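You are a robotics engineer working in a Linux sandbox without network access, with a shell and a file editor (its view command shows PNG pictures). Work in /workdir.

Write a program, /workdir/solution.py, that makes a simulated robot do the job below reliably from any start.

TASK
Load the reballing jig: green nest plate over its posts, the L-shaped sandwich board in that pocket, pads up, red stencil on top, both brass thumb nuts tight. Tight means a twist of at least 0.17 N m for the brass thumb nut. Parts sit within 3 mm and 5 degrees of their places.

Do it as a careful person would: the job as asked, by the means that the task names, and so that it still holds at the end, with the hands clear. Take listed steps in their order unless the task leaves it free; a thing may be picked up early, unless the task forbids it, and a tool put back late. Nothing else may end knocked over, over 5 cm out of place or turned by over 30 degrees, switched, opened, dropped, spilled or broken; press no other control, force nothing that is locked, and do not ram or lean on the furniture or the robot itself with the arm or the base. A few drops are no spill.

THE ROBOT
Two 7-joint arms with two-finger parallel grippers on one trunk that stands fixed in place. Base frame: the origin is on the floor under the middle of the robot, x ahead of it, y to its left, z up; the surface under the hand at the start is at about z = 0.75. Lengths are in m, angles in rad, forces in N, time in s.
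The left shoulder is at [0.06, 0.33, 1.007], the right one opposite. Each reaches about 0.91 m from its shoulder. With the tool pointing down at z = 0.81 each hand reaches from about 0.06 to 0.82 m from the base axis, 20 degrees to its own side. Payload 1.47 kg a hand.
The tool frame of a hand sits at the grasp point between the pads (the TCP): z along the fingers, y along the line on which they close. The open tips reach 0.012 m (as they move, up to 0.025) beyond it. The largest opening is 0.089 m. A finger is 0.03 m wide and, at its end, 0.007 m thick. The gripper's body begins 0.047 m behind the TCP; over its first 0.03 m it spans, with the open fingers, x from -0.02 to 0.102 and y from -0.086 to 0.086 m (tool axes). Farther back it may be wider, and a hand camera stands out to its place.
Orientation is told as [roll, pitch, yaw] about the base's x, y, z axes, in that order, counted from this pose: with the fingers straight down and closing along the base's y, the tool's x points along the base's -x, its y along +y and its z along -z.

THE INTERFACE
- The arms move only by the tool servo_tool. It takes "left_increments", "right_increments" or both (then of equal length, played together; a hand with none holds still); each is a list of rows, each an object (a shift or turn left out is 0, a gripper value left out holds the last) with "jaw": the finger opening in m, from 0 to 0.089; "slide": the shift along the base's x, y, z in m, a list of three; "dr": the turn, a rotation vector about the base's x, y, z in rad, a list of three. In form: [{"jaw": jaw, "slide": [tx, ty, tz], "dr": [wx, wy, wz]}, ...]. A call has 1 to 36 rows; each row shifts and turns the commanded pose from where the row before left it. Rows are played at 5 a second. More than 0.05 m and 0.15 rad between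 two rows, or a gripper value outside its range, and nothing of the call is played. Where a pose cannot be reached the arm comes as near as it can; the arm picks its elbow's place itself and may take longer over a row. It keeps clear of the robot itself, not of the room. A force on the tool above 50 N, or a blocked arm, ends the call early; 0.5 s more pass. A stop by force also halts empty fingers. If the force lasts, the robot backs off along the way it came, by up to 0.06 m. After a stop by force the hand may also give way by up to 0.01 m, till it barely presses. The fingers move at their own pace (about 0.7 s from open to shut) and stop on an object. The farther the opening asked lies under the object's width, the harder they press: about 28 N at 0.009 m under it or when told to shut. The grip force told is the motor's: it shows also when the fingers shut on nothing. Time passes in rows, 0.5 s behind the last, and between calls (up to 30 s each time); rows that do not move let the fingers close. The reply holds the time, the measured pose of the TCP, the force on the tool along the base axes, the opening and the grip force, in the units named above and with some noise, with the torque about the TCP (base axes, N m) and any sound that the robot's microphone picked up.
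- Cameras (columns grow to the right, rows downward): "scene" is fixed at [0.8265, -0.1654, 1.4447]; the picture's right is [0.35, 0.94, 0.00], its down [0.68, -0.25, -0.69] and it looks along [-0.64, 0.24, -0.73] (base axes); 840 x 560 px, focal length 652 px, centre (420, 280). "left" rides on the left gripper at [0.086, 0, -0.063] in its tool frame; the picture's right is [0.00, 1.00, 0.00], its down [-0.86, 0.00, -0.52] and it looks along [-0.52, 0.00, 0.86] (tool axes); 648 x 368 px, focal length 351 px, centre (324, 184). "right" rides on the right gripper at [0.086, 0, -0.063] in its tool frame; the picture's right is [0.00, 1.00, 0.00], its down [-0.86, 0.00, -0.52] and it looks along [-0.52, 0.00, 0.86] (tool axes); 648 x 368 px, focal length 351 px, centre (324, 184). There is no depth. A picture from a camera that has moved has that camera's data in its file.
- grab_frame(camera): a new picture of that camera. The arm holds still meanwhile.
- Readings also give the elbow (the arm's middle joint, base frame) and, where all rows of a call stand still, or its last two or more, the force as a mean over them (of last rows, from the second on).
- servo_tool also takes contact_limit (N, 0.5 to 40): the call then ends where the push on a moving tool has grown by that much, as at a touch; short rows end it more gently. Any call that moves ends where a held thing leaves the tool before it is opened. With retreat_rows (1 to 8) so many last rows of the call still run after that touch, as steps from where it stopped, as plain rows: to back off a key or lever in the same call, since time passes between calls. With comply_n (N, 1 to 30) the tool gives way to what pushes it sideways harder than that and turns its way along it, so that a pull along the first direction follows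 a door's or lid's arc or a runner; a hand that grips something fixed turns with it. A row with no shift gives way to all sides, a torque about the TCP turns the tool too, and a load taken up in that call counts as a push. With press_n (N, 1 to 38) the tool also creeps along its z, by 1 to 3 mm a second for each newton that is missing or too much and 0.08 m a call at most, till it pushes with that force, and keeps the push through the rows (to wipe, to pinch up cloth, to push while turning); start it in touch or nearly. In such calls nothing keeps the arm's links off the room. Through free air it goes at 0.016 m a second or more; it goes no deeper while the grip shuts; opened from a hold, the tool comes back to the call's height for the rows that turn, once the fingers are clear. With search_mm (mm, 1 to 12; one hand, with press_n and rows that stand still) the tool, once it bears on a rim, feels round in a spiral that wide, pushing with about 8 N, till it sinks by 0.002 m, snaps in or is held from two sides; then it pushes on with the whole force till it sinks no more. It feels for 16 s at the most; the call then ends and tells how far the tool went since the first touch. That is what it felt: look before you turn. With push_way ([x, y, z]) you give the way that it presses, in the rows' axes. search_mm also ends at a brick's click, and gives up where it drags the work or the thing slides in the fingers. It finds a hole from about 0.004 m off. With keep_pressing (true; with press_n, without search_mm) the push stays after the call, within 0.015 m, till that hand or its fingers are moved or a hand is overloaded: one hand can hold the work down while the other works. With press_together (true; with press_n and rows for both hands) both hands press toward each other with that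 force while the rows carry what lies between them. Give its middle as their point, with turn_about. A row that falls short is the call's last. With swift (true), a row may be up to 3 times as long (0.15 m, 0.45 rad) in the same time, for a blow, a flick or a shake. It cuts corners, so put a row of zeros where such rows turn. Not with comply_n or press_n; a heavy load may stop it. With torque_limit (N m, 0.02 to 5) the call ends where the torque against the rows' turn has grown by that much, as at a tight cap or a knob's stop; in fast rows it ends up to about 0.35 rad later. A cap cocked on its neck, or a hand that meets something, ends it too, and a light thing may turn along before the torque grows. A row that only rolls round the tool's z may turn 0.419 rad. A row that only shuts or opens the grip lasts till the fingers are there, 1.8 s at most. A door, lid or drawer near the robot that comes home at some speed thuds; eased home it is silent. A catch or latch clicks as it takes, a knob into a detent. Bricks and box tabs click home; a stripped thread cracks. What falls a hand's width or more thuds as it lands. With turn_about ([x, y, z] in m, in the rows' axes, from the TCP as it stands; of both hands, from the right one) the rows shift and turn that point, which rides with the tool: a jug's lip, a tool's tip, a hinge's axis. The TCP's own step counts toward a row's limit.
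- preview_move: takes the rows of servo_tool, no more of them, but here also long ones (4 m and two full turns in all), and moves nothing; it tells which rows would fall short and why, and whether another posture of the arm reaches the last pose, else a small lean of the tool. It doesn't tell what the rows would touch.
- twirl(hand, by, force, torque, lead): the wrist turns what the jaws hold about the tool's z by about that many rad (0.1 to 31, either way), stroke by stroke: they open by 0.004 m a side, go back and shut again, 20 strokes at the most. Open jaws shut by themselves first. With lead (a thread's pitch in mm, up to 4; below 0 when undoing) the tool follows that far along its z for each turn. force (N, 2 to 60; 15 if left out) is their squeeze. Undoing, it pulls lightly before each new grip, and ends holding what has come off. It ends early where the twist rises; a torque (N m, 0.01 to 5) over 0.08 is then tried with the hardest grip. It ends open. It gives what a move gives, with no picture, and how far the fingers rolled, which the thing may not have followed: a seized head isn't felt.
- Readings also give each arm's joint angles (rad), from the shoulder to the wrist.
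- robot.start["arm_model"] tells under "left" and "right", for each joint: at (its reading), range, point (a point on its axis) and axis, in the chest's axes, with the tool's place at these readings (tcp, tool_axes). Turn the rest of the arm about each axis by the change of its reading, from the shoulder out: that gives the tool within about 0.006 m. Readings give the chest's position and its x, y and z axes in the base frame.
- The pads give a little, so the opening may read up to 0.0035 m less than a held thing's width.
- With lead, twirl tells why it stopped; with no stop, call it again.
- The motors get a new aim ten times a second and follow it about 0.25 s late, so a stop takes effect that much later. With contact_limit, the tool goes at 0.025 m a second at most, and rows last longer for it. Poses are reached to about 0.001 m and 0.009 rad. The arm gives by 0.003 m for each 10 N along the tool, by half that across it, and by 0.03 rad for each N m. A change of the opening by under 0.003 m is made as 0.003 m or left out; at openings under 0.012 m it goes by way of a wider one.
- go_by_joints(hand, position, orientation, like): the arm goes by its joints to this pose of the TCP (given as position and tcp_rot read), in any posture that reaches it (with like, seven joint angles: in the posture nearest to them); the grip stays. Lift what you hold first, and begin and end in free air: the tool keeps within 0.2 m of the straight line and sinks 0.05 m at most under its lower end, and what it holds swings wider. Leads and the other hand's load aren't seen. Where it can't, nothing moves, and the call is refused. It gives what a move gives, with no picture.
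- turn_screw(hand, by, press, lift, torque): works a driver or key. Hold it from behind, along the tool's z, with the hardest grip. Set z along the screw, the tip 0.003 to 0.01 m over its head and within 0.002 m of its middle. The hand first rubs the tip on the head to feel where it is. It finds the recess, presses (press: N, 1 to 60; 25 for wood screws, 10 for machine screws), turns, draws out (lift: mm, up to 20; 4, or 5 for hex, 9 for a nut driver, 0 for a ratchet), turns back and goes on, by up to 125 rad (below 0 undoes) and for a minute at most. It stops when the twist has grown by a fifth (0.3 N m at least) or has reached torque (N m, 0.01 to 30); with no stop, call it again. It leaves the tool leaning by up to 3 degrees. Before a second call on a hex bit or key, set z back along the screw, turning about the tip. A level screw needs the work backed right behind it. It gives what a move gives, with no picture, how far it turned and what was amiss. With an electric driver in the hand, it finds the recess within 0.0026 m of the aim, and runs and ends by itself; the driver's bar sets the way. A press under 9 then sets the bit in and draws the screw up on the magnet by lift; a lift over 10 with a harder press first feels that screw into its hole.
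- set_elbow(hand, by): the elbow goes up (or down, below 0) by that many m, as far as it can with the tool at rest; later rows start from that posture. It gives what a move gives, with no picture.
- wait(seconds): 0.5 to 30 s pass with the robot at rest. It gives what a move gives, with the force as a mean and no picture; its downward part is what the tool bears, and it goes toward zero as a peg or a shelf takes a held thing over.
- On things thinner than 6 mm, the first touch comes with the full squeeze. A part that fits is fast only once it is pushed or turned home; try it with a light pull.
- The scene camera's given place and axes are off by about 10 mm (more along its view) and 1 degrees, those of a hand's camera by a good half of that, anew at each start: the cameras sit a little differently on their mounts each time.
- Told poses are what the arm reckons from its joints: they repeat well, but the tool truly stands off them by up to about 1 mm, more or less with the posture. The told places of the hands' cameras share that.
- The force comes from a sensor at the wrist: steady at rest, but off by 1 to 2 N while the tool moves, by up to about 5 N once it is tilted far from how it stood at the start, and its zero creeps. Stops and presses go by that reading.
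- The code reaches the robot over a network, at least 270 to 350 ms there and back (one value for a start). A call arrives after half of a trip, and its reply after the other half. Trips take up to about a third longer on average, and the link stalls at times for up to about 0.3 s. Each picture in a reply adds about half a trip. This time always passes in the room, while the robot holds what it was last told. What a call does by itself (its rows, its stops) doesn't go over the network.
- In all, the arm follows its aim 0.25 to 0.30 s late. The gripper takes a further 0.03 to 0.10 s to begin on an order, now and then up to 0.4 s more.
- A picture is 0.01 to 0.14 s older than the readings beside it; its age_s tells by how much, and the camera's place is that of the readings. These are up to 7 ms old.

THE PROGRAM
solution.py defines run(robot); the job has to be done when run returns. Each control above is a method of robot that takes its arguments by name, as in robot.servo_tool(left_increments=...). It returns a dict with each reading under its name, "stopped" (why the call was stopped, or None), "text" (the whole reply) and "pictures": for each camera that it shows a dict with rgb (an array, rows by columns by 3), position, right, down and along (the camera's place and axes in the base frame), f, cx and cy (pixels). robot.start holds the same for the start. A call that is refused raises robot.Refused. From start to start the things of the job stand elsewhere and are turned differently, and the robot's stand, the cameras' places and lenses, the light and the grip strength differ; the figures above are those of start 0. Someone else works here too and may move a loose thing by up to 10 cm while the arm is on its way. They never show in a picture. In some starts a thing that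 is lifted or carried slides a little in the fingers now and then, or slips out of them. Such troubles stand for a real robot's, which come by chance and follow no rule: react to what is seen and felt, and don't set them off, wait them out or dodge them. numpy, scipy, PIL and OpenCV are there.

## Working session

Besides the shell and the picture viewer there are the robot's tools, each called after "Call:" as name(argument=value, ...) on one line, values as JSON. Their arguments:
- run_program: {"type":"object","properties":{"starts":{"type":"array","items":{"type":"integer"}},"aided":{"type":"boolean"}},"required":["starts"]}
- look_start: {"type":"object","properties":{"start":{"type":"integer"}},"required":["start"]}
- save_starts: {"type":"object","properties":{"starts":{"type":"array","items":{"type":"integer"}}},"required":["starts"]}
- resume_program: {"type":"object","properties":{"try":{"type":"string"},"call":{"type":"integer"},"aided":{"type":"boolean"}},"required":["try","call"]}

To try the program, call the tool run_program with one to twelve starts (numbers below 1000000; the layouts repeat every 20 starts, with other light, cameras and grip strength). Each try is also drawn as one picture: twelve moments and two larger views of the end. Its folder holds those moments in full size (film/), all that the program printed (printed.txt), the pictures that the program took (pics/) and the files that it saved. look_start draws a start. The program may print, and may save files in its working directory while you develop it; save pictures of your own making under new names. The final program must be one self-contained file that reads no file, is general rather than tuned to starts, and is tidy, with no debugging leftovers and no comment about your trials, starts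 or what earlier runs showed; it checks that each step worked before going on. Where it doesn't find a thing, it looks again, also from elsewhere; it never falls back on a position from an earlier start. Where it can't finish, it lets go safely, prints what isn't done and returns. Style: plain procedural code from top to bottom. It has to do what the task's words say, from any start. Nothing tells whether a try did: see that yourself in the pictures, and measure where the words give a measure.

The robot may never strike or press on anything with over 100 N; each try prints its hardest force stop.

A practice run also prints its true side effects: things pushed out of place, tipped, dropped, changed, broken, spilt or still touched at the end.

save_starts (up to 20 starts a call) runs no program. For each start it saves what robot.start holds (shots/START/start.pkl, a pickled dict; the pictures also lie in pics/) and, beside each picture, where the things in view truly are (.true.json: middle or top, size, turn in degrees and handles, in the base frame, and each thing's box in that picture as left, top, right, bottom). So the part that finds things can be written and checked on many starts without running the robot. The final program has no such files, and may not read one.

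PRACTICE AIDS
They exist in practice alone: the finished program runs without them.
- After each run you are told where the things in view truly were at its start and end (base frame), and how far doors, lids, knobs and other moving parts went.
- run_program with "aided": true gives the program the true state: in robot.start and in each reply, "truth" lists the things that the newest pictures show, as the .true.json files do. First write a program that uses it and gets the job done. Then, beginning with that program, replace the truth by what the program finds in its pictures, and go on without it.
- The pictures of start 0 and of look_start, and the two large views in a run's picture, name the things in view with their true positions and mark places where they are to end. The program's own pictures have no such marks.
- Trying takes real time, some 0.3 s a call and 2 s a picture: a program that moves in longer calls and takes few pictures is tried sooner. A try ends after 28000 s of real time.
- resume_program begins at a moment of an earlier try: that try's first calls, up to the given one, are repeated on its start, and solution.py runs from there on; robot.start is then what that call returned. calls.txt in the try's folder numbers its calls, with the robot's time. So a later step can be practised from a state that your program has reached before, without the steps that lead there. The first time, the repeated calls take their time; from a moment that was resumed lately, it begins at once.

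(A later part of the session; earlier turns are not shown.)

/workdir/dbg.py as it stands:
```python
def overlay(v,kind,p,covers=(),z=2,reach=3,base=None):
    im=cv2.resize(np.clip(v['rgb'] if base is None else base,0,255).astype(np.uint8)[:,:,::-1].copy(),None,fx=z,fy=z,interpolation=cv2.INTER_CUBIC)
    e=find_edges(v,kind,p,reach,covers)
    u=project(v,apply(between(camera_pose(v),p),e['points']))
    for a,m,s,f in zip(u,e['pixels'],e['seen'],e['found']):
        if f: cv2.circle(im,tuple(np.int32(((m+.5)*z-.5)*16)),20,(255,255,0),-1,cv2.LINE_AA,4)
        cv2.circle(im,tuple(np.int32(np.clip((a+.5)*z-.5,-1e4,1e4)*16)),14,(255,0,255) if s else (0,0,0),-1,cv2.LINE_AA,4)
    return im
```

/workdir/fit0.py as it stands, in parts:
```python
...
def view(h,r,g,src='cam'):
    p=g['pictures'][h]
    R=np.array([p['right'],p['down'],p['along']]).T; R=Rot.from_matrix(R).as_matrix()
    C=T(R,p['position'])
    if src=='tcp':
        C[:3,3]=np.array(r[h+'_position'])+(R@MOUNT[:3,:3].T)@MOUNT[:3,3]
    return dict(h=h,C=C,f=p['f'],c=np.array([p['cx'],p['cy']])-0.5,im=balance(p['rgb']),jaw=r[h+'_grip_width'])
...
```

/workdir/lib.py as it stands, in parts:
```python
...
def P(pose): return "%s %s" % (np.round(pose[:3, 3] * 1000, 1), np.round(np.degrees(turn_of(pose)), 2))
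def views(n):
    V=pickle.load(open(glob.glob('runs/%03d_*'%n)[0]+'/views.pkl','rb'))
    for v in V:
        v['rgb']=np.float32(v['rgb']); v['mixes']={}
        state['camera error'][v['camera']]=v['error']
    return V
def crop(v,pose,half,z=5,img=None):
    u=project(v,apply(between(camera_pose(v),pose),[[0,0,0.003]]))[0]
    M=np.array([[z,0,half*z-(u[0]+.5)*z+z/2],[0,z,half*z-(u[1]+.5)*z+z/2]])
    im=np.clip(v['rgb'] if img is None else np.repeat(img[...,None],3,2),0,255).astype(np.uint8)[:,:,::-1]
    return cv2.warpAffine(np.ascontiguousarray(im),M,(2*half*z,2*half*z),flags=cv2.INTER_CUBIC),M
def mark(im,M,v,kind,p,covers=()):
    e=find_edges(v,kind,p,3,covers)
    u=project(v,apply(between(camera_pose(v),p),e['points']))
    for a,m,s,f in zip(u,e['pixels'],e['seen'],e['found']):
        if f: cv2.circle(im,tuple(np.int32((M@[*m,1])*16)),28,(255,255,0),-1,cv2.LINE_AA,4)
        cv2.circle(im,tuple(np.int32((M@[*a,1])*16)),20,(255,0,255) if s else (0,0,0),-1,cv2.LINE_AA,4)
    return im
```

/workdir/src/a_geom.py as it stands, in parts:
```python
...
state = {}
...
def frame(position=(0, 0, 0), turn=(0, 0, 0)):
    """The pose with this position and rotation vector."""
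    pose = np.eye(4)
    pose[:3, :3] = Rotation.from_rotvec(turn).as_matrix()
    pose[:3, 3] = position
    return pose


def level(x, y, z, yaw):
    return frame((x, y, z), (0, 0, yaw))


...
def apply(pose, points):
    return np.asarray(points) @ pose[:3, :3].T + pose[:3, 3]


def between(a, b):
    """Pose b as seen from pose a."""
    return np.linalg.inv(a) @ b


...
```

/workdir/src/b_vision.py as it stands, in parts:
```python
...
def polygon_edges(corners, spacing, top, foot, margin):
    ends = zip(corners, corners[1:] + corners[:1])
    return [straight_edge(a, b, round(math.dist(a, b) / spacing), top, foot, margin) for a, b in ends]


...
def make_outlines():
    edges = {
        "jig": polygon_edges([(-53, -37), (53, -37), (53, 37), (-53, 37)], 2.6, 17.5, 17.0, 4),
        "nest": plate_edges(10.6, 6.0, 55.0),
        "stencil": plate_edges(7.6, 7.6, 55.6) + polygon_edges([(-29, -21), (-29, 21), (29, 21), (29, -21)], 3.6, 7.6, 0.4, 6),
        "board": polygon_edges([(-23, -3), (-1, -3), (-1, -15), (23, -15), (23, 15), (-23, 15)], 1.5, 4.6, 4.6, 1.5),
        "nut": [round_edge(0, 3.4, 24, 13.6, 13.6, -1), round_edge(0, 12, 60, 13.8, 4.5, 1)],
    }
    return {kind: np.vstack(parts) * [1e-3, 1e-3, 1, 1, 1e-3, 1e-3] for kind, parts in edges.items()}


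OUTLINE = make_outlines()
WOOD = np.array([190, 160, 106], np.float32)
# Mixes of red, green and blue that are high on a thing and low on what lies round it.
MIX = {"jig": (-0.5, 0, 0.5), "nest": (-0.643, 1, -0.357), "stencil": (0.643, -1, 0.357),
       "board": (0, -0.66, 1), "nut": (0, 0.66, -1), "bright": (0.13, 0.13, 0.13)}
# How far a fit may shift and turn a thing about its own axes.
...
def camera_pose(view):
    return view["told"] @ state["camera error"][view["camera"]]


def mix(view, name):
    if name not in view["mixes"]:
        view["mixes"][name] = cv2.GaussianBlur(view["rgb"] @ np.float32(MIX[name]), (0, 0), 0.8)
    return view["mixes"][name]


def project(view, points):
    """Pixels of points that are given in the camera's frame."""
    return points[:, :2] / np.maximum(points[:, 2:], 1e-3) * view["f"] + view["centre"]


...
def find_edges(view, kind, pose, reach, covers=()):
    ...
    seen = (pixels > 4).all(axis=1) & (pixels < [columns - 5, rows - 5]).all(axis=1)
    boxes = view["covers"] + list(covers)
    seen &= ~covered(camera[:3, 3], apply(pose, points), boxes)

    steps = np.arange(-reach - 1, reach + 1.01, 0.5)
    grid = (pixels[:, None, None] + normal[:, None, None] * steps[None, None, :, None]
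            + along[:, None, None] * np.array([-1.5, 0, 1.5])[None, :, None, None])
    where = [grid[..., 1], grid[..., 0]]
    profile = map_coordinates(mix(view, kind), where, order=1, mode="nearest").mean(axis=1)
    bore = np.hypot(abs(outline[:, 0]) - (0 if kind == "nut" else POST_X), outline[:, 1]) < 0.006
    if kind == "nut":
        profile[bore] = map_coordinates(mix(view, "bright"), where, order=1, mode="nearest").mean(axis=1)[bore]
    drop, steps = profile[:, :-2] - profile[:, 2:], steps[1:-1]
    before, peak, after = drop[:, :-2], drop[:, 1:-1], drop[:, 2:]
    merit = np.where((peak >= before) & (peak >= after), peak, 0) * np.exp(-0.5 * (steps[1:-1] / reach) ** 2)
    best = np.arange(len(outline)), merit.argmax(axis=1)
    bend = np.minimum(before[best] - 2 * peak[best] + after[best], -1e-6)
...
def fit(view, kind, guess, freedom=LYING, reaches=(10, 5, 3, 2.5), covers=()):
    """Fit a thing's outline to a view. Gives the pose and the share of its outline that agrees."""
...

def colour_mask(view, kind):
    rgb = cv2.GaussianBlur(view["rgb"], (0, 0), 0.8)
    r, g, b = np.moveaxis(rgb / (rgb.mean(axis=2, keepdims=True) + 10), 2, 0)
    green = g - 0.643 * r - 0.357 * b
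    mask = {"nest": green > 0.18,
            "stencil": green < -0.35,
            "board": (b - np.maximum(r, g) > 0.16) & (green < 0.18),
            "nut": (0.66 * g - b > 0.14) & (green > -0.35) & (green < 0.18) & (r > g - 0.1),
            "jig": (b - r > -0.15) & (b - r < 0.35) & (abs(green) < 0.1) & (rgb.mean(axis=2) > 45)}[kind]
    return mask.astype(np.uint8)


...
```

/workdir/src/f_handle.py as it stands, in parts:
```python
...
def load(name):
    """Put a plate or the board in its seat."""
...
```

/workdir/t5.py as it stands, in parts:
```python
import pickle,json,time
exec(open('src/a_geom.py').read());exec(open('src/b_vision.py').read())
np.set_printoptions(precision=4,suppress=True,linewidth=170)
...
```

View /workdir/v/a.png

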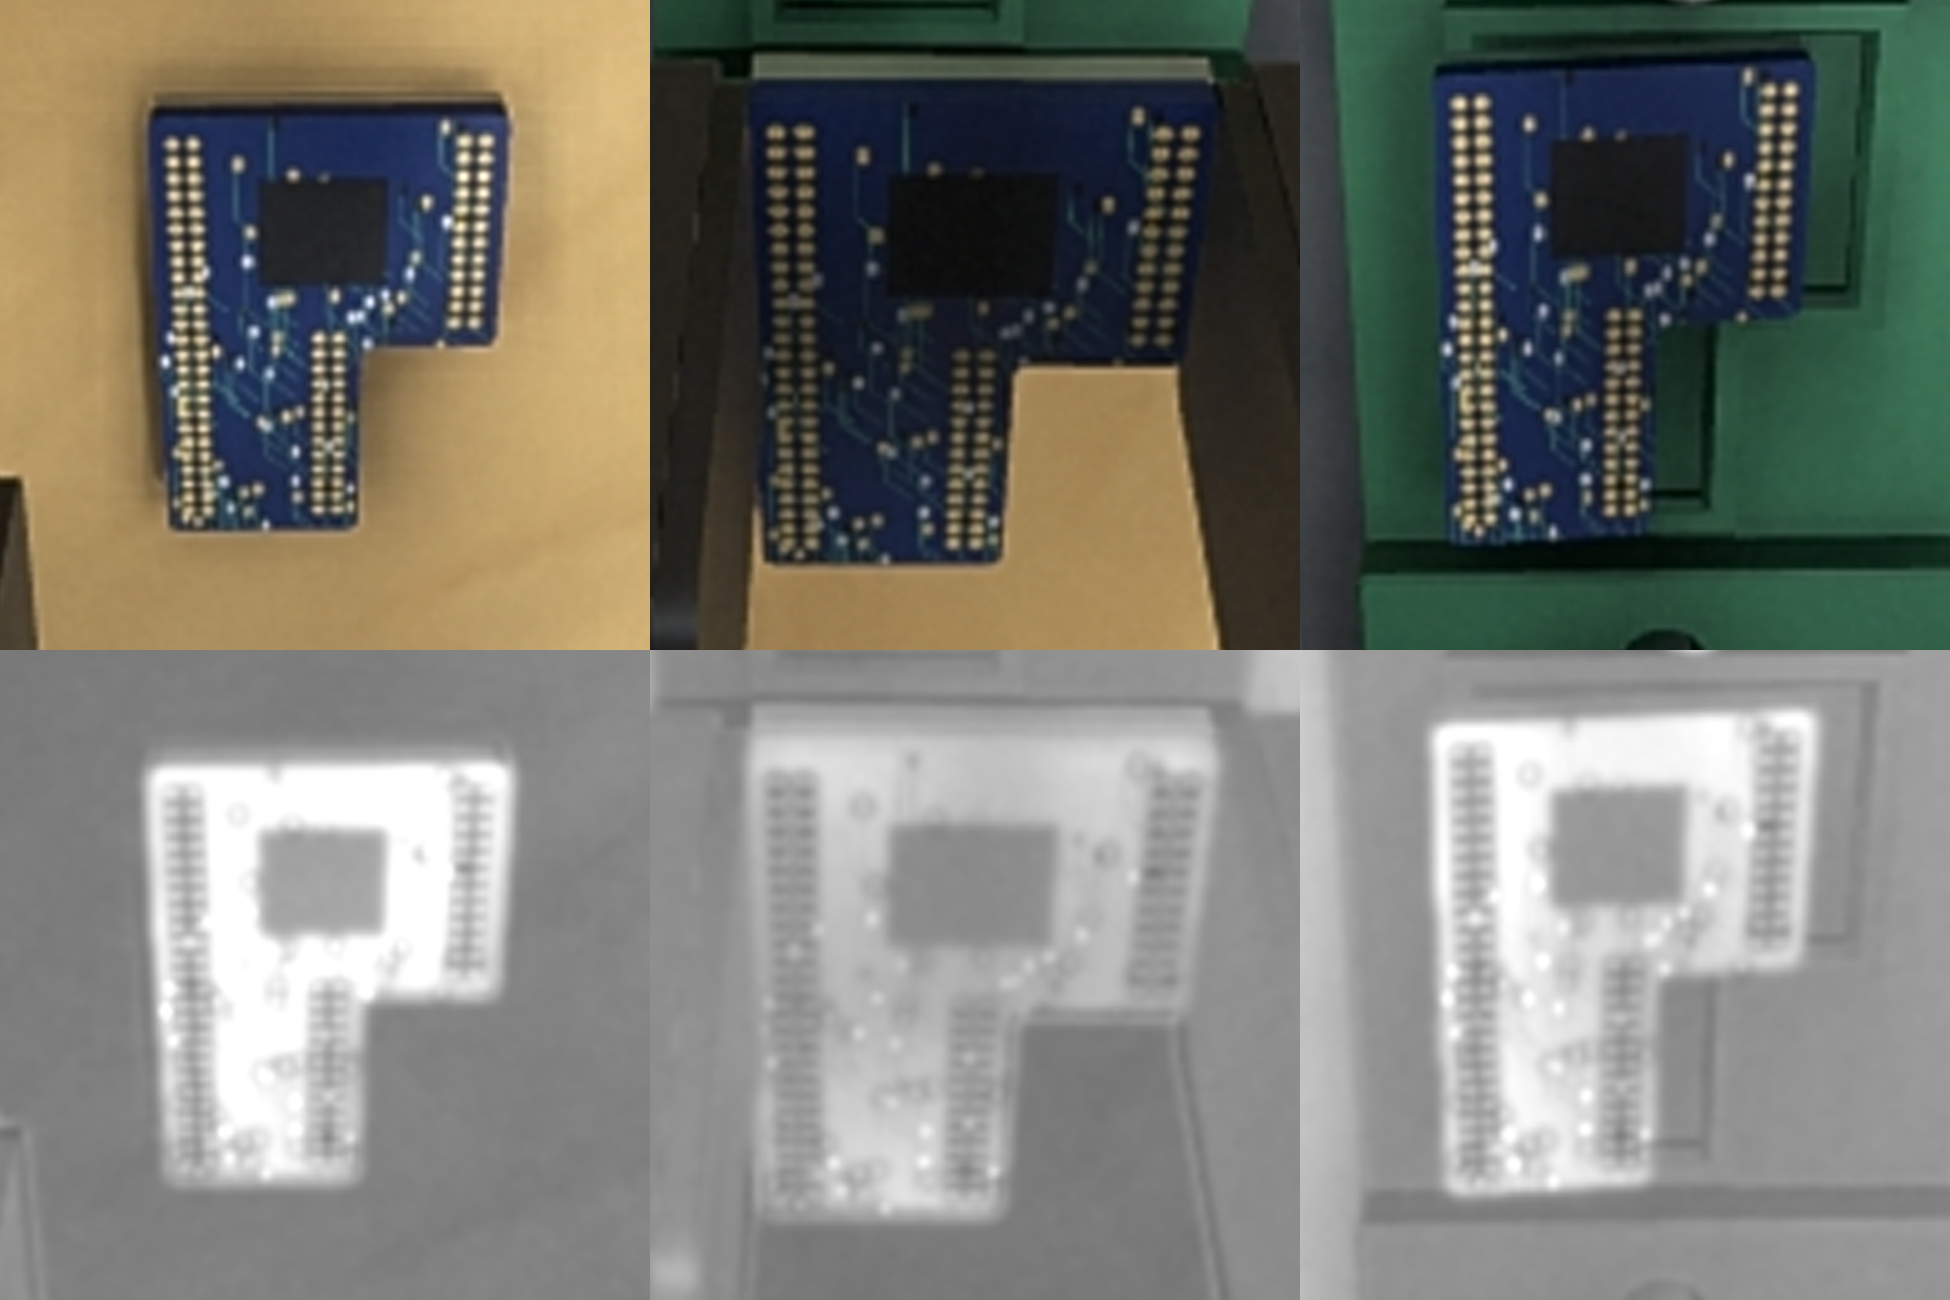

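```bash
cd /workdir; python - <<'E'
s=open('src/b_vision.py').read()
s=s.replace('''def mix(view, name):
    if name not in view["mixes"]:
        view["mixes"][name] = cv2.GaussianBlur(view["rgb"] @ np.float32(MIX[name]), (0, 0), 0.8)
    return view["mixes"][name]
''','''def mix(view, name, fill=1):
    """One mix of a view's colours, with dark spots up to fill pixels wide filled in."""
    if (name, fill) not in view["mixes"]:
        image = cv2.GaussianBlur(view["rgb"] @ np.float32(MIX[name]), (0, 0), 0.8)
        brush = cv2.getStructuringElement(cv2.MORPH_ELLIPSE, (fill, fill))
        view["mixes"][name, fill] = cv2.morphologyEx(image, cv2.MORPH_CLOSE, brush)
    return view["mixes"][name, fill]
''')
s=s.replace('''    profile = map_coordinates(mix(view, kind), where,''','''    pad_rows = int(0.005 * view["f"] / max(to_camera[2, 3], 0.08)) | 1 if kind == "board" else 1
    profile = map_coordinates(mix(view, kind, pad_rows), where,''')
open('src/b_vision.py','w').write(s)
E
cat > t8.py <<'E'
exec(open('lib.py').read())
import sys
V=views(7)
def setm(top,foot,g=0):
    OUTLINE['board']=np.vstack(polygon_edges([(-23-g, -3-g), (-1-g, -3-g), (-1-g, -15-g), (23+g, -15-g), (23+g, 15+g), (-23-g, 15+g)], 1.5, top, foot, 2.0))*[1e-3, 1e-3, 1, 1, 1e-3, 1e-3]
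sh=pickle.load(open('runs/006_start2/shots.pkl','rb'))
for top,foot,g in((4.6,4.6,0),(4.6,3.0,0),(4.6,2.6,.15),(5,3,0)):
    setm(top,foot,g);print(top,foot,g)
    for i in (22,23,24,25,26,28,29,30,31):
        p,s=fit(V[i],'board',level(.4565,-.1738,.75,np.radians(135)),reaches=(6,3,2.5)); q,s2=fit(V[i],'board',p,np.array([.05,.05,.02,1e-6,1e-6,.5]),reaches=(3,2.5))
        print(i,P(p),round(s,2),P(q),round(s2,2))
setm(4.6,3.0)
rows=[]
for i,p in ((24,level(.4565,-.1738,.75,np.radians(134))),(-3,None),(-1,level(.4115,.018,.776,np.radians(90)))):
    v=V[i]
    if p is None: p=v['hand']@level(.009,0,-.026,np.pi)
    p,s=fit(v,'board',p);print(P(p),s)
    a,M=crop(v,p,65); b,_=crop(v,p,65,img=mix(v,'board',13)*2+100)
    rows.append(np.vstack([mark(a,M,v,'board',p),b]))
cv2.imwrite('v/a.png',np.hstack(rows))
E
python t8.py
```

```text
4.6 4.6 0
22 [ 456.5 -173.6  750. ] [ -0.     0.   135.65] 0.7 [ 453.8 -170.8  758.3] [  0.   -0.  134.6] 0.98
23 [ 456.4 -173.9  750. ] [ -0.     0.   134.19] 0.63 [ 454.9 -172.   753.8] [ -0.     0.   134.35] 0.97
24 [ 456.5 -173.9  750. ] [ -0.     0.   134.16] 0.73 [ 455.  -172.   753.2] [ -0.     0.   134.11] 0.97
25 [ 456.8 -174.3  750. ] [  0.     0.   134.12] 0.77 [ 455.8 -173.2  751.6] [  0.     0.   133.89] 0.93
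26 [ 456.6 -174.2  750. ] [ -0.     0.   133.79] 0.59 [ 454.6 -171.7  757.5] [  0.   -0.  133.4] 1.0
28 [ 457.  -174.4  750. ] [ -0.     0.   135.11] 0.75 [ 454.1 -171.6  757.9] [ -0.    -0.   133.62] 0.99
29 [ 456.5 -174.   750. ] [ -0.    0.  133.9] 0.67 [ 455.1 -172.4  753.5] [ -0.     0.   133.78] 1.0
30 [ 456.5 -174.2  750. ] [ -0.     0.   133.35] 0.71 [ 455.2 -172.4  752.9] [ -0.     0.   133.59] 0.99
31 [ 456.7 -174.4  750. ] [  0.     0.   133.54] 0.77 [ 455.9 -173.2  751.6] [  0.     0.   133.27] 0.91
4.6 3.0 0
22 [ 457.  -174.1  750. ] [ -0.     0.   135.82] 0.78 [ 454.8 -171.7  756.6] [  0.   -0.  134.8] 0.93
23 [ 457.  -174.6  750. ] [ -0.     0.   134.36] 0.73 [ 456.  -173.3  752.4] [  0.     0.   133.93] 0.96
24 [ 457.3 -174.7  750. ] [ -0.    0.  134.1] 0.79 [ 456.6 -173.8  751.4] [  0.     0.   134.01] 0.87
25 [ 457.8 -175.3  750. ] [ -0.     0.   134.07] 0.79 [ 457.3 -174.7  750.8] [  0.   -0.  133.8] 0.84
26 [ 457.1 -174.7  750. ] [ -0.     0.   134.03] 0.72 [ 455.6 -172.7  755.4] [  0.    -0.   133.16] 0.99
28 [ 457.5 -174.7  750. ] [ -0.    0.  134.8] 0.8 [ 455.4 -172.6  755.6] [  0.    -0.   134.02] 0.94
29 [ 457.2 -174.7  750. ] [ -0.     0.   134.11] 0.75 [ 455.9 -173.2  753. ] [  0.    -0.   133.61] 0.9
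30 [ 457.3 -175.1  750. ] [ -0.     0.   133.47] 0.77 [ 456.5 -174.   751.5] [  0.     0.   133.25] 0.9
31 [ 457.1 -174.7  750. ] [  0.     0.   133.46] 0.6 [ 456.1 -173.5  751.8] [  0.     0.   133.37] 0.9
4.6 2.6 0.15
22 [ 457.2 -174.2  750. ] [ -0.    -0.   135.41] 0.86 [ 455.7 -172.6  754.5] [  0.    -0.   134.64] 0.93
23 [ 457.3 -174.7  750. ] [  0.    -0.   134.06] 0.92 [ 456.8 -174.   751.4] [  0.    -0.   133.92] 0.92
24 [ 457.6 -174.9  750. ] [  0.    -0.   134.13] 0.87 [ 457.3 -174.4  750.7] [  0.    -0.   133.89] 0.9
25 [ 457.5 -174.8  750. ] [ -0.     0.   133.61] 0.8 [ 457.  -174.3  750.8] [ -0.     0.   133.92] 0.87
26 [ 457.4 -174.7  750. ] [ -0.     0.   133.86] 0.85 [ 456.4 -173.5  753.4] [  0.    -0.   133.22] 0.98
28 [ 457.7 -174.6  750. ] [ -0.    -0.   133.78] 0.77 [ 456.3 -173.5  753.5] [  0.   -0.  133.5] 0.94
29 [ 457.4 -174.8  750. ] [  0.    -0.   133.79] 0.92 [ 456.7 -174.   751.8] [  0.    -0.   133.59] 0.88
30 [ 457.6 -175.2  750. ] [  0.    -0.   133.41] 0.88 [ 457.2 -174.6  750.8] [  0.    -0.   133.21] 0.93
31 [ 457.5 -174.9  750. ] [ -0.     0.   133.11] 0.83 [ 456.9 -174.2  750.9] [  0.     0.   133.52] 0.9
5 3 0
22 [ 457. -174.  750.] [ -0.     0.   135.81] 0.79 [ 455.2 -172.   755.4] [  0.    -0.   134.99] 0.92
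23 [ 457.  -174.5  750. ] [  0.     0.   134.25] 0.72 [ 456.5 -173.9  751.2] [  0.    -0.   133.88] 0.9
24 [ 457.2 -174.6  750. ] [  0.     0.   134.18] 0.8 [ 457.1 -174.5  750.2] [  0.     0.   134.08] 0.78
25 [ 457.6 -175.1  750. ] [  0.   -0.  133.9] 0.82 [ 457.8 -175.3  749.9] [  0.    -0.   133.83] 0.78
26 [ 457.1 -174.7  750. ] [ -0.     0.   134.02] 0.74 [ 455.9 -173.   754.3] [  0.   -0.  133.1] 0.99
28 [ 457.3 -174.6  750. ] [ -0.    -0.   134.67] 0.78 [ 455.7 -172.9  754.5] [  0.    -0.   134.12] 0.9
29 [ 457.1 -174.5  750. ] [  0.    -0.   134.16] 0.79 [ 456.1 -173.4  752.7] [  0.    -0.   133.68] 0.86
30 [ 457.2 -175.   750. ] [  0.     0.   133.39] 0.77 [ 457.  -174.6  750.6] [  0.    -0.   133.28] 0.82
31 [ 457.2 -174.8  750. ] [ -0.     0.   133.11] 0.78 [ 456.4 -173.8  751.1] [  0.     0.   133.28] 0.89
[ 457.3 -174.7  750. ] [ -0.     0.   134.11] 0.7941176470588235
[415.6   1.1 813.6] [ 0.23 -0.4  90.64] 0.8235294117647058
[411.   19.5 776. ] [ 0.    0.   89.38] 0.8921568627450981
```

View /workdir/v/a.png

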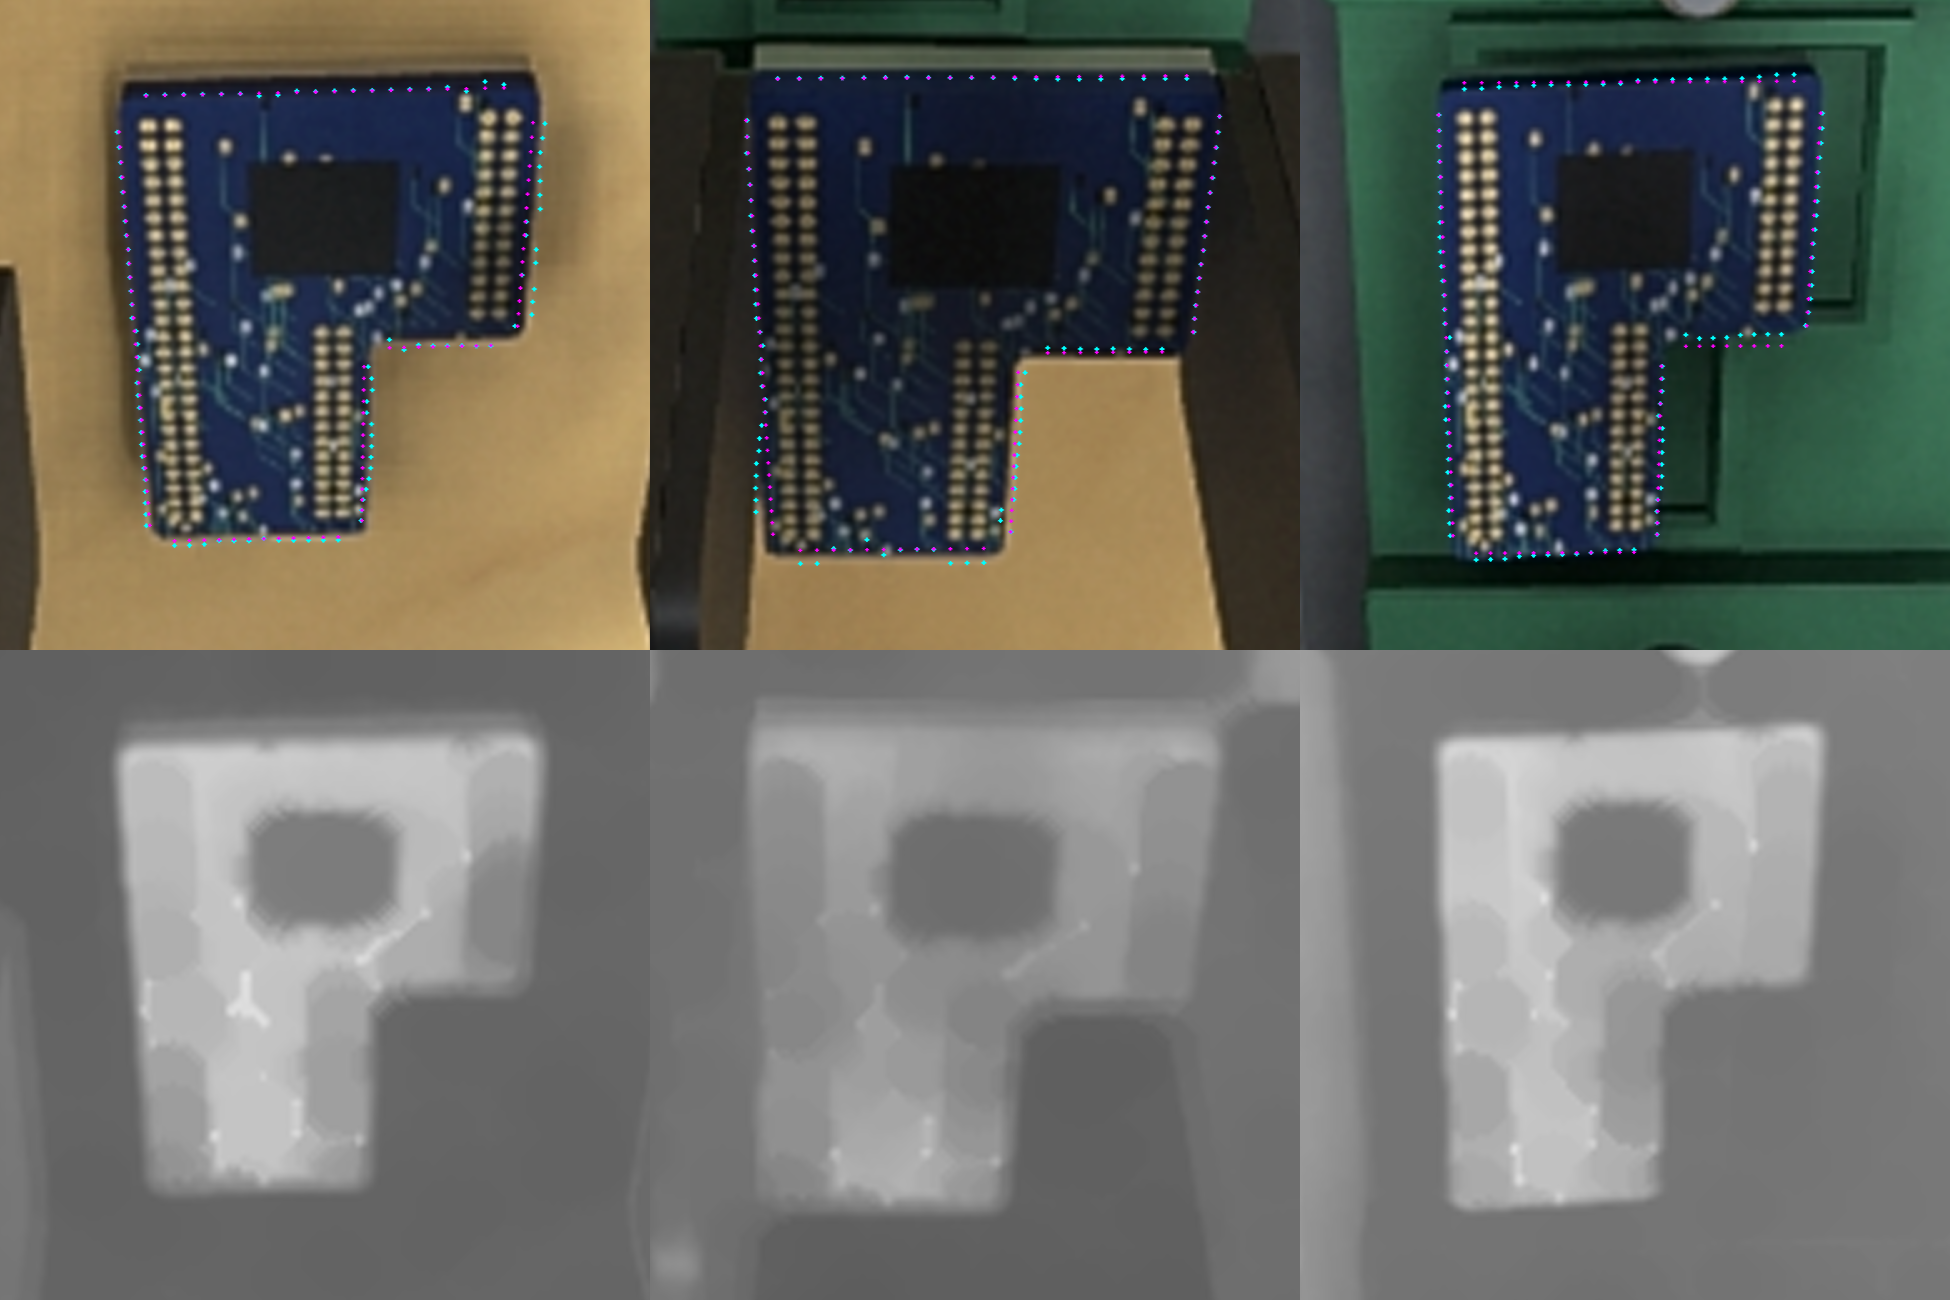

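```bash
cd /workdir; cat > t8.py <<'E'
exec(open('lib.py').read())
import sys
V=views(7)
MIX['board']=(-0.26,-0.51,0.47)
def setm(top,foot,g=0):
    OUTLINE['board']=np.vstack(polygon_edges([(-23-g, -3-g), (-1-g, -3-g), (-1-g, -15-g), (23+g, -15-g), (23+g, 15+g), (-23-g, 15+g)], 1.5, top, foot, 2.0))*[1e-3, 1e-3, 1, 1, 1e-3, 1e-3]
for top,foot,g in((4.6,2.2,0),(4.6,2.6,0),(4.4,2.0,0)):
    setm(top,foot,g);print(top,foot,g)
    for i in (22,23,24,25,26,28,29,30,31):
        p,s=fit(V[i],'board',level(.4565,-.1738,.75,np.radians(135)),reaches=(6,3,2.5)); q,s2=fit(V[i],'board',p,np.array([.05,.05,.02,1e-6,1e-6,.5]),reaches=(3,2.5))
        print(i,P(p),round(s,2),P(q),round(s2,2))
setm(4.6,2.2)
rows=[]
for i,p in ((24,level(.4565,-.1738,.75,np.radians(134))),(-3,None),(-1,level(.4115,.018,.776,np.radians(90)))):
    v=V[i]
    if p is None: p=v['hand']@level(.009,0,-.026,np.pi)
    p,s=fit(v,'board',p);print(P(p),s)
    a,M=crop(v,p,65); b,_=crop(v,p,65,img=mix(v,'board',13)*2+190)
    rows.append(np.vstack([mark(a,M,v,'board',p),b]))
cv2.imwrite('v/a.png',np.hstack(rows))
for i in (31,-3,-2):
  v=V[i]
  for fr in ([.05,.05,1e-6,1e-6,1e-6,.5],[.05,.05,.02,1e-6,1e-6,.5],[.05,.05,.02,1e-6,.1,.5]):
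    p,s=fit(v,'board',v['hand']@level(.009,0,-.026,np.pi),np.array(fr));print(i,P(between(v['hand'],p)@level(0,0,0,np.pi)),s)
E
python t8.py
```

```text
4.6 2.2 0
22 [ 456.7 -173.6  750. ] [ -0.     0.   134.38] 0.71 [ 454.9 -172.3  754.2] [  0.     0.   134.62] 0.81
23 [ 456.8 -173.9  750. ] [ -0.     0.   134.42] 0.89 [ 456.1 -173.4  751.3] [ -0.     0.   134.41] 0.92
24 [ 457. -174.  750.] [ -0.     0.   134.34] 1.0 [ 456.3 -173.3  751.3] [ -0.     0.   134.34] 1.0
25 [ 457.  -174.4  750. ] [ -0.     0.   134.47] 0.88 [ 456.2 -173.4  751.3] [ -0.    -0.   134.27] 1.0
26 [ 457.1 -174.   750. ] [ -0.     0.   133.82] 0.71 [ 455.8 -173.   753.3] [ -0.    -0.   133.99] 0.75
28 [ 456.8 -174.1  750. ] [ -0.     0.   133.78] 0.73 [ 455.2 -172.9  754. ] [  0.    -0.   133.88] 0.84
29 [ 456.9 -174.1  750. ] [ -0.     0.   133.58] 0.85 [ 456.3 -173.6  751.1] [  0.    -0.   133.64] 0.87
30 [ 457.  -174.4  750. ] [ -0.     0.   133.67] 0.91 [ 456.2 -173.6  751.3] [  0.     0.   133.71] 0.93
31 [ 457.1 -174.5  750. ] [ -0.     0.   133.97] 0.88 [ 456.4 -173.7  751. ] [ -0.    0.  133.7] 0.96
4.6 2.6 0
22 [ 456.6 -173.5  750. ] [ -0.     0.   134.41] 0.71 [ 454.2 -171.8  755.8] [  0.    -0.   134.78] 0.89
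23 [ 456.7 -173.8  750. ] [ -0.     0.   134.39] 0.89 [ 455.9 -173.1  751.7] [ -0.     0.   134.43] 0.94
24 [ 456.8 -173.8  750. ] [ -0.     0.   134.18] 0.97 [ 455.9 -172.9  751.6] [ -0.     0.   134.35] 1.0
25 [ 456.8 -174.1  750. ] [ -0.     0.   134.38] 0.81 [ 455.8 -173.   751.7] [ -0.    -0.   134.26] 0.99
26 [ 457.  -173.9  750. ] [ -0.     0.   133.77] 0.71 [ 455.3 -172.7  754.2] [ -0.    -0.   134.04] 0.84
28 [ 456.8 -174.   750. ] [ -0.     0.   133.69] 0.73 [ 454.7 -172.5  755. ] [ -0.    -0.   133.95] 0.87
29 [ 456.7 -174.   750. ] [ -0.     0.   133.45] 0.83 [ 455.9 -173.4  751.5] [ -0.     0.   133.65] 0.87
30 [ 456.9 -174.1  750. ] [ -0.     0.   133.42] 0.87 [ 455.8 -173.3  751.6] [ -0.    0.  133.7] 0.94
31 [ 456.8 -174.3  750. ] [ -0.     0.   133.91] 0.85 [ 455.9 -173.1  751.6] [ -0.     0.   133.53] 0.97
4.4 2.0 0
22 [ 456.8 -173.6  750. ] [ -0.     0.   134.41] 0.71 [ 454.9 -172.3  754.4] [  0.     0.   134.62] 0.81
23 [ 456.9 -174.   750. ] [ -0.     0.   134.43] 0.89 [ 456.1 -173.3  751.5] [ -0.     0.   134.41] 0.92
24 [ 457.1 -174.2  750. ] [ -0.     0.   134.37] 1.0 [ 456.3 -173.3  751.5] [ -0.     0.   134.33] 1.0
25 [ 457.2 -174.5  750. ] [ -0.     0.   134.49] 0.88 [ 456.2 -173.4  751.5] [ -0.    -0.   134.26] 1.0
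26 [ 457.1 -174.   750. ] [ -0.     0.   133.81] 0.71 [ 455.7 -173.   753.5] [ -0.    -0.   133.98] 0.75
28 [ 456.9 -174.1  750. ] [ -0.     0.   133.74] 0.73 [ 455.2 -172.9  754.1] [ -0.    -0.   133.88] 0.84
29 [ 457.  -174.2  750. ] [ -0.     0.   133.51] 0.84 [ 456.3 -173.6  751.3] [  0.    -0.   133.65] 0.87
30 [ 457.1 -174.4  750. ] [ -0.     0.   133.54] 0.89 [ 456.2 -173.6  751.5] [  0.     0.   133.71] 0.93
31 [ 457.2 -174.7  750. ] [ -0.   0. 134.] 0.88 [ 456.4 -173.7  751.2] [ -0.     0.   133.71] 0.96
[ 457. -174.  750.] [ -0.     0.   134.33] 1.0
[415.4   0.6 813.6] [ 0.23 -0.4  89.92] 0.9901960784313726
[411.   20.1 776. ] [ 0.    0.   89.28] 0.7941176470588235
31 [ 10.2   0.1 -26. ] [ 0.   -0.    0.58] 0.8431372549019608
31 [  8.6   0.2 -24.4] [-0.    0.    0.27] 0.9705882352941176
31 [  8.4   0.2 -24.2] [-0.    0.27  0.3 ] 0.9607843137254902
-3 [ 10.5  -0.3 -26. ] [-0.   -0.   -0.76] 0.9901960784313726
-3 [ 10.9  -0.2 -26.4] [-0.   -0.   -0.88] 0.9705882352941176
-3 [ 11.4  -0.2 -26.7] [-0.   -0.91 -0.97] 0.9901960784313726
-2 [ 11.   -0.3 -26. ] [-0.    0.   -1.18] 0.7352941176470589
-2 [ 11.4  -0.3 -26.4] [-0.    0.   -1.13] 0.7156862745098039
-2 [ 11.8  -0.3 -25.9] [-0.   -2.16 -1.18] 0.7352941176470589
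```

View /workdir/v/a.png

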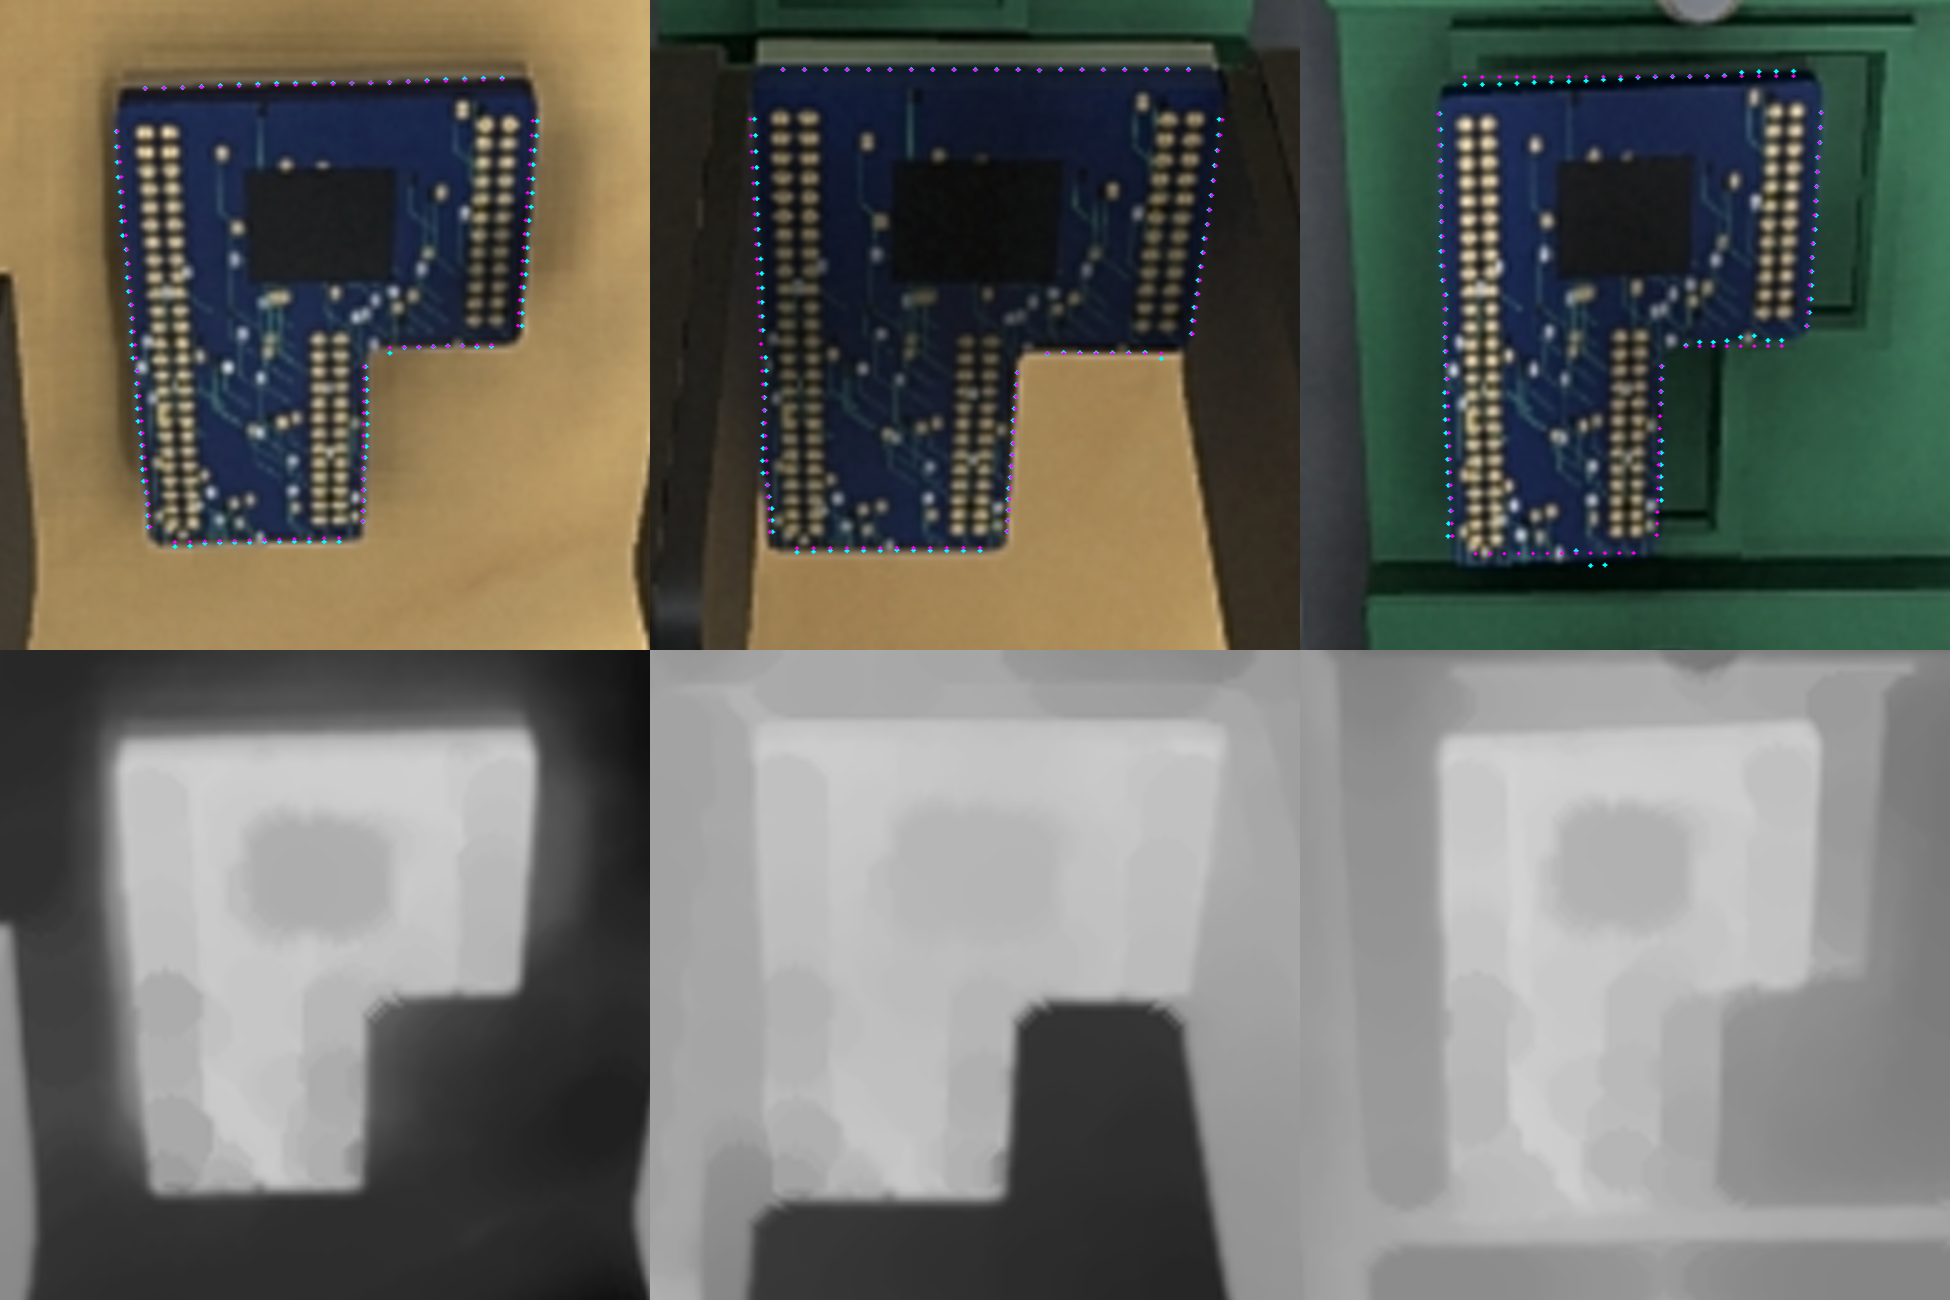

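```bash
cd /workdir; python - <<'E'
s=open('src/b_vision.py').read()
s=s.replace('"board": (0, -0.66, 1), "nut"','"board": (-0.26, -0.51, 0.47), "nut"')
s=s.replace('1.5, 4.6, 4.6, 1.5)','1.5, 4.6, 2.0, 2.0)')
s=s.replace('''def colour_mask(view, kind):''','''def pad_pattern(view, pose):
    """The brightness that a view shows at the points of the board's top face."""
    pixels = project(view, apply(between(camera_pose(view), pose), BOARD_FACE))
    return map_coordinates(mix(view, "bright"), pixels.T[::-1], order=1, mode="nearest")


def fit_pads(view, pose):
    """Refine the board's pose by its pattern of pads, as seen on the bench. Also gives how alike the patterns are."""
    shading = np.c_[np.ones(len(BOARD_FACE)), BOARD_FACE[:, :2]]
    light = np.c_[shading, shading * state["pads"][:, None]]
    steps = np.diag([1e-4] * 3 + [5e-3] * 3)
    for _ in range(12):
        slopes = [pad_pattern(view, pose @ frame(step[:3], step[3:])) - pad_pattern(view, pose @ frame(-step[:3], -step[3:]))
                  for step in steps]
        change = 2 * steps @ np.linalg.lstsq(np.c_[np.transpose(slopes), light], -pad_pattern(view, pose), rcond=None)[0][:6]
        pose = pose @ frame(change[:3], change[3:])
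    return pose, np.corrcoef(pad_pattern(view, pose), state["pads"])[0, 1]


def colour_mask(view, kind):''')
s=s.replace('''OUTLINE = make_outlines()
''','''OUTLINE = make_outlines()
BOARD_FACE = np.array([(x, y, 4.6) for x in np.arange(-22, 22.1, 0.4) for y in np.arange(-14, 14.1, 0.4)
                       if x > 0 or y > -2]) / 1000
''')
open('src/b_vision.py','w').write(s)
E
cat > t8.py <<'E'
exec(open('lib.py').read())
import time
V=views(7)
p,s=fit(V[30],'board',level(.4565,-.1738,.75,np.radians(135)));print(P(p))
state['pads']=pad_pattern(V[30],p)
for i in (22,23,24,25,26,28,29,30,31):
    p,s=fit(V[i],'board',level(.4565,-.1738,.75,np.radians(135)),reaches=(6,3,2.5)); t=time.time();q,c=fit_pads(V[i],p)
    print(i,P(p),round(s,2),P(q),round(c,2),round(time.time()-t,2))
for i in (31,-3,-2):
    v=V[i]
    p,s=fit(v,'board',v['hand']@level(.009,0,-.026,np.pi));q,c=fit_pads(v,p);print(i,P(between(v['hand'],q)@level(0,0,0,np.pi)),c)
p,s=fit(V[-1],'board',level(.4115,.018,.776,np.radians(90)));q,c=fit_pads(V[-1],p);print(P(q),c)
E
python t8.py
```

```text
[ 457.  -174.4  750. ] [ -0.     0.   133.81]
22 [ 456.8 -173.6  750. ] [ -0.     0.   134.45] 0.71 [ 456.8 -173.9  749.6] [  0.52  -0.78 134.44] 0.87 0.12
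23 [ 456.9 -174.   750. ] [ -0.     0.   134.44] 0.88 [ 456.9 -174.1  749.8] [  0.19   0.03 134.47] 0.91 0.07
24 [ 457.  -174.1  750. ] [ -0.    0.  134.4] 1.0 [ 456.9 -174.   750.2] [  0.18   0.23 134.41] 0.99 0.06
25 [ 457.1 -174.5  750. ] [ -0.     0.   134.54] 0.88 [ 457.1 -174.3  750.1] [ -0.02   0.15 134.45] 0.96 0.07
26 [ 457.1 -174.   750. ] [ -0.     0.   133.83] 0.71 [ 457.2 -174.4  749.3] [  0.96   0.36 133.66] 0.88 0.06
28 [ 456.9 -174.1  750. ] [ -0.     0.   133.78] 0.74 [ 457.  -174.5  749.5] [  0.73  -0.42 133.73] 0.87 0.06
29 [ 456.9 -174.2  750. ] [  0.     0.   133.62] 0.85 [ 457.  -174.4  749.7] [  0.2   -0.16 133.8 ] 0.9 0.06
30 [ 457.  -174.4  750. ] [ -0.    0.  133.8] 0.93 [ 457.  -174.4  750. ] [ -0.     0.   133.81] 1.0 0.06
31 [ 457.2 -174.6  750. ] [ -0.     0.   133.98] 0.88 [ 457.1 -174.4  750.2] [  0.     0.08 133.8 ] 0.96 0.06
31 [ 10.2   0.2 -25.7] [-0.06 -0.43  0.5 ] 0.9607802821763087
-3 [ 10.2  -0.4 -25.8] [-0.06 -0.36 -0.8 ] 0.8879866823540541
-2 [ 10.6  -0.4 -25.5] [-0.06 -0.59 -0.72] 0.9264418762645961
[410.7  19.5 775.3] [ 3.64  3.54 89.43] 0.9266079218950708
```

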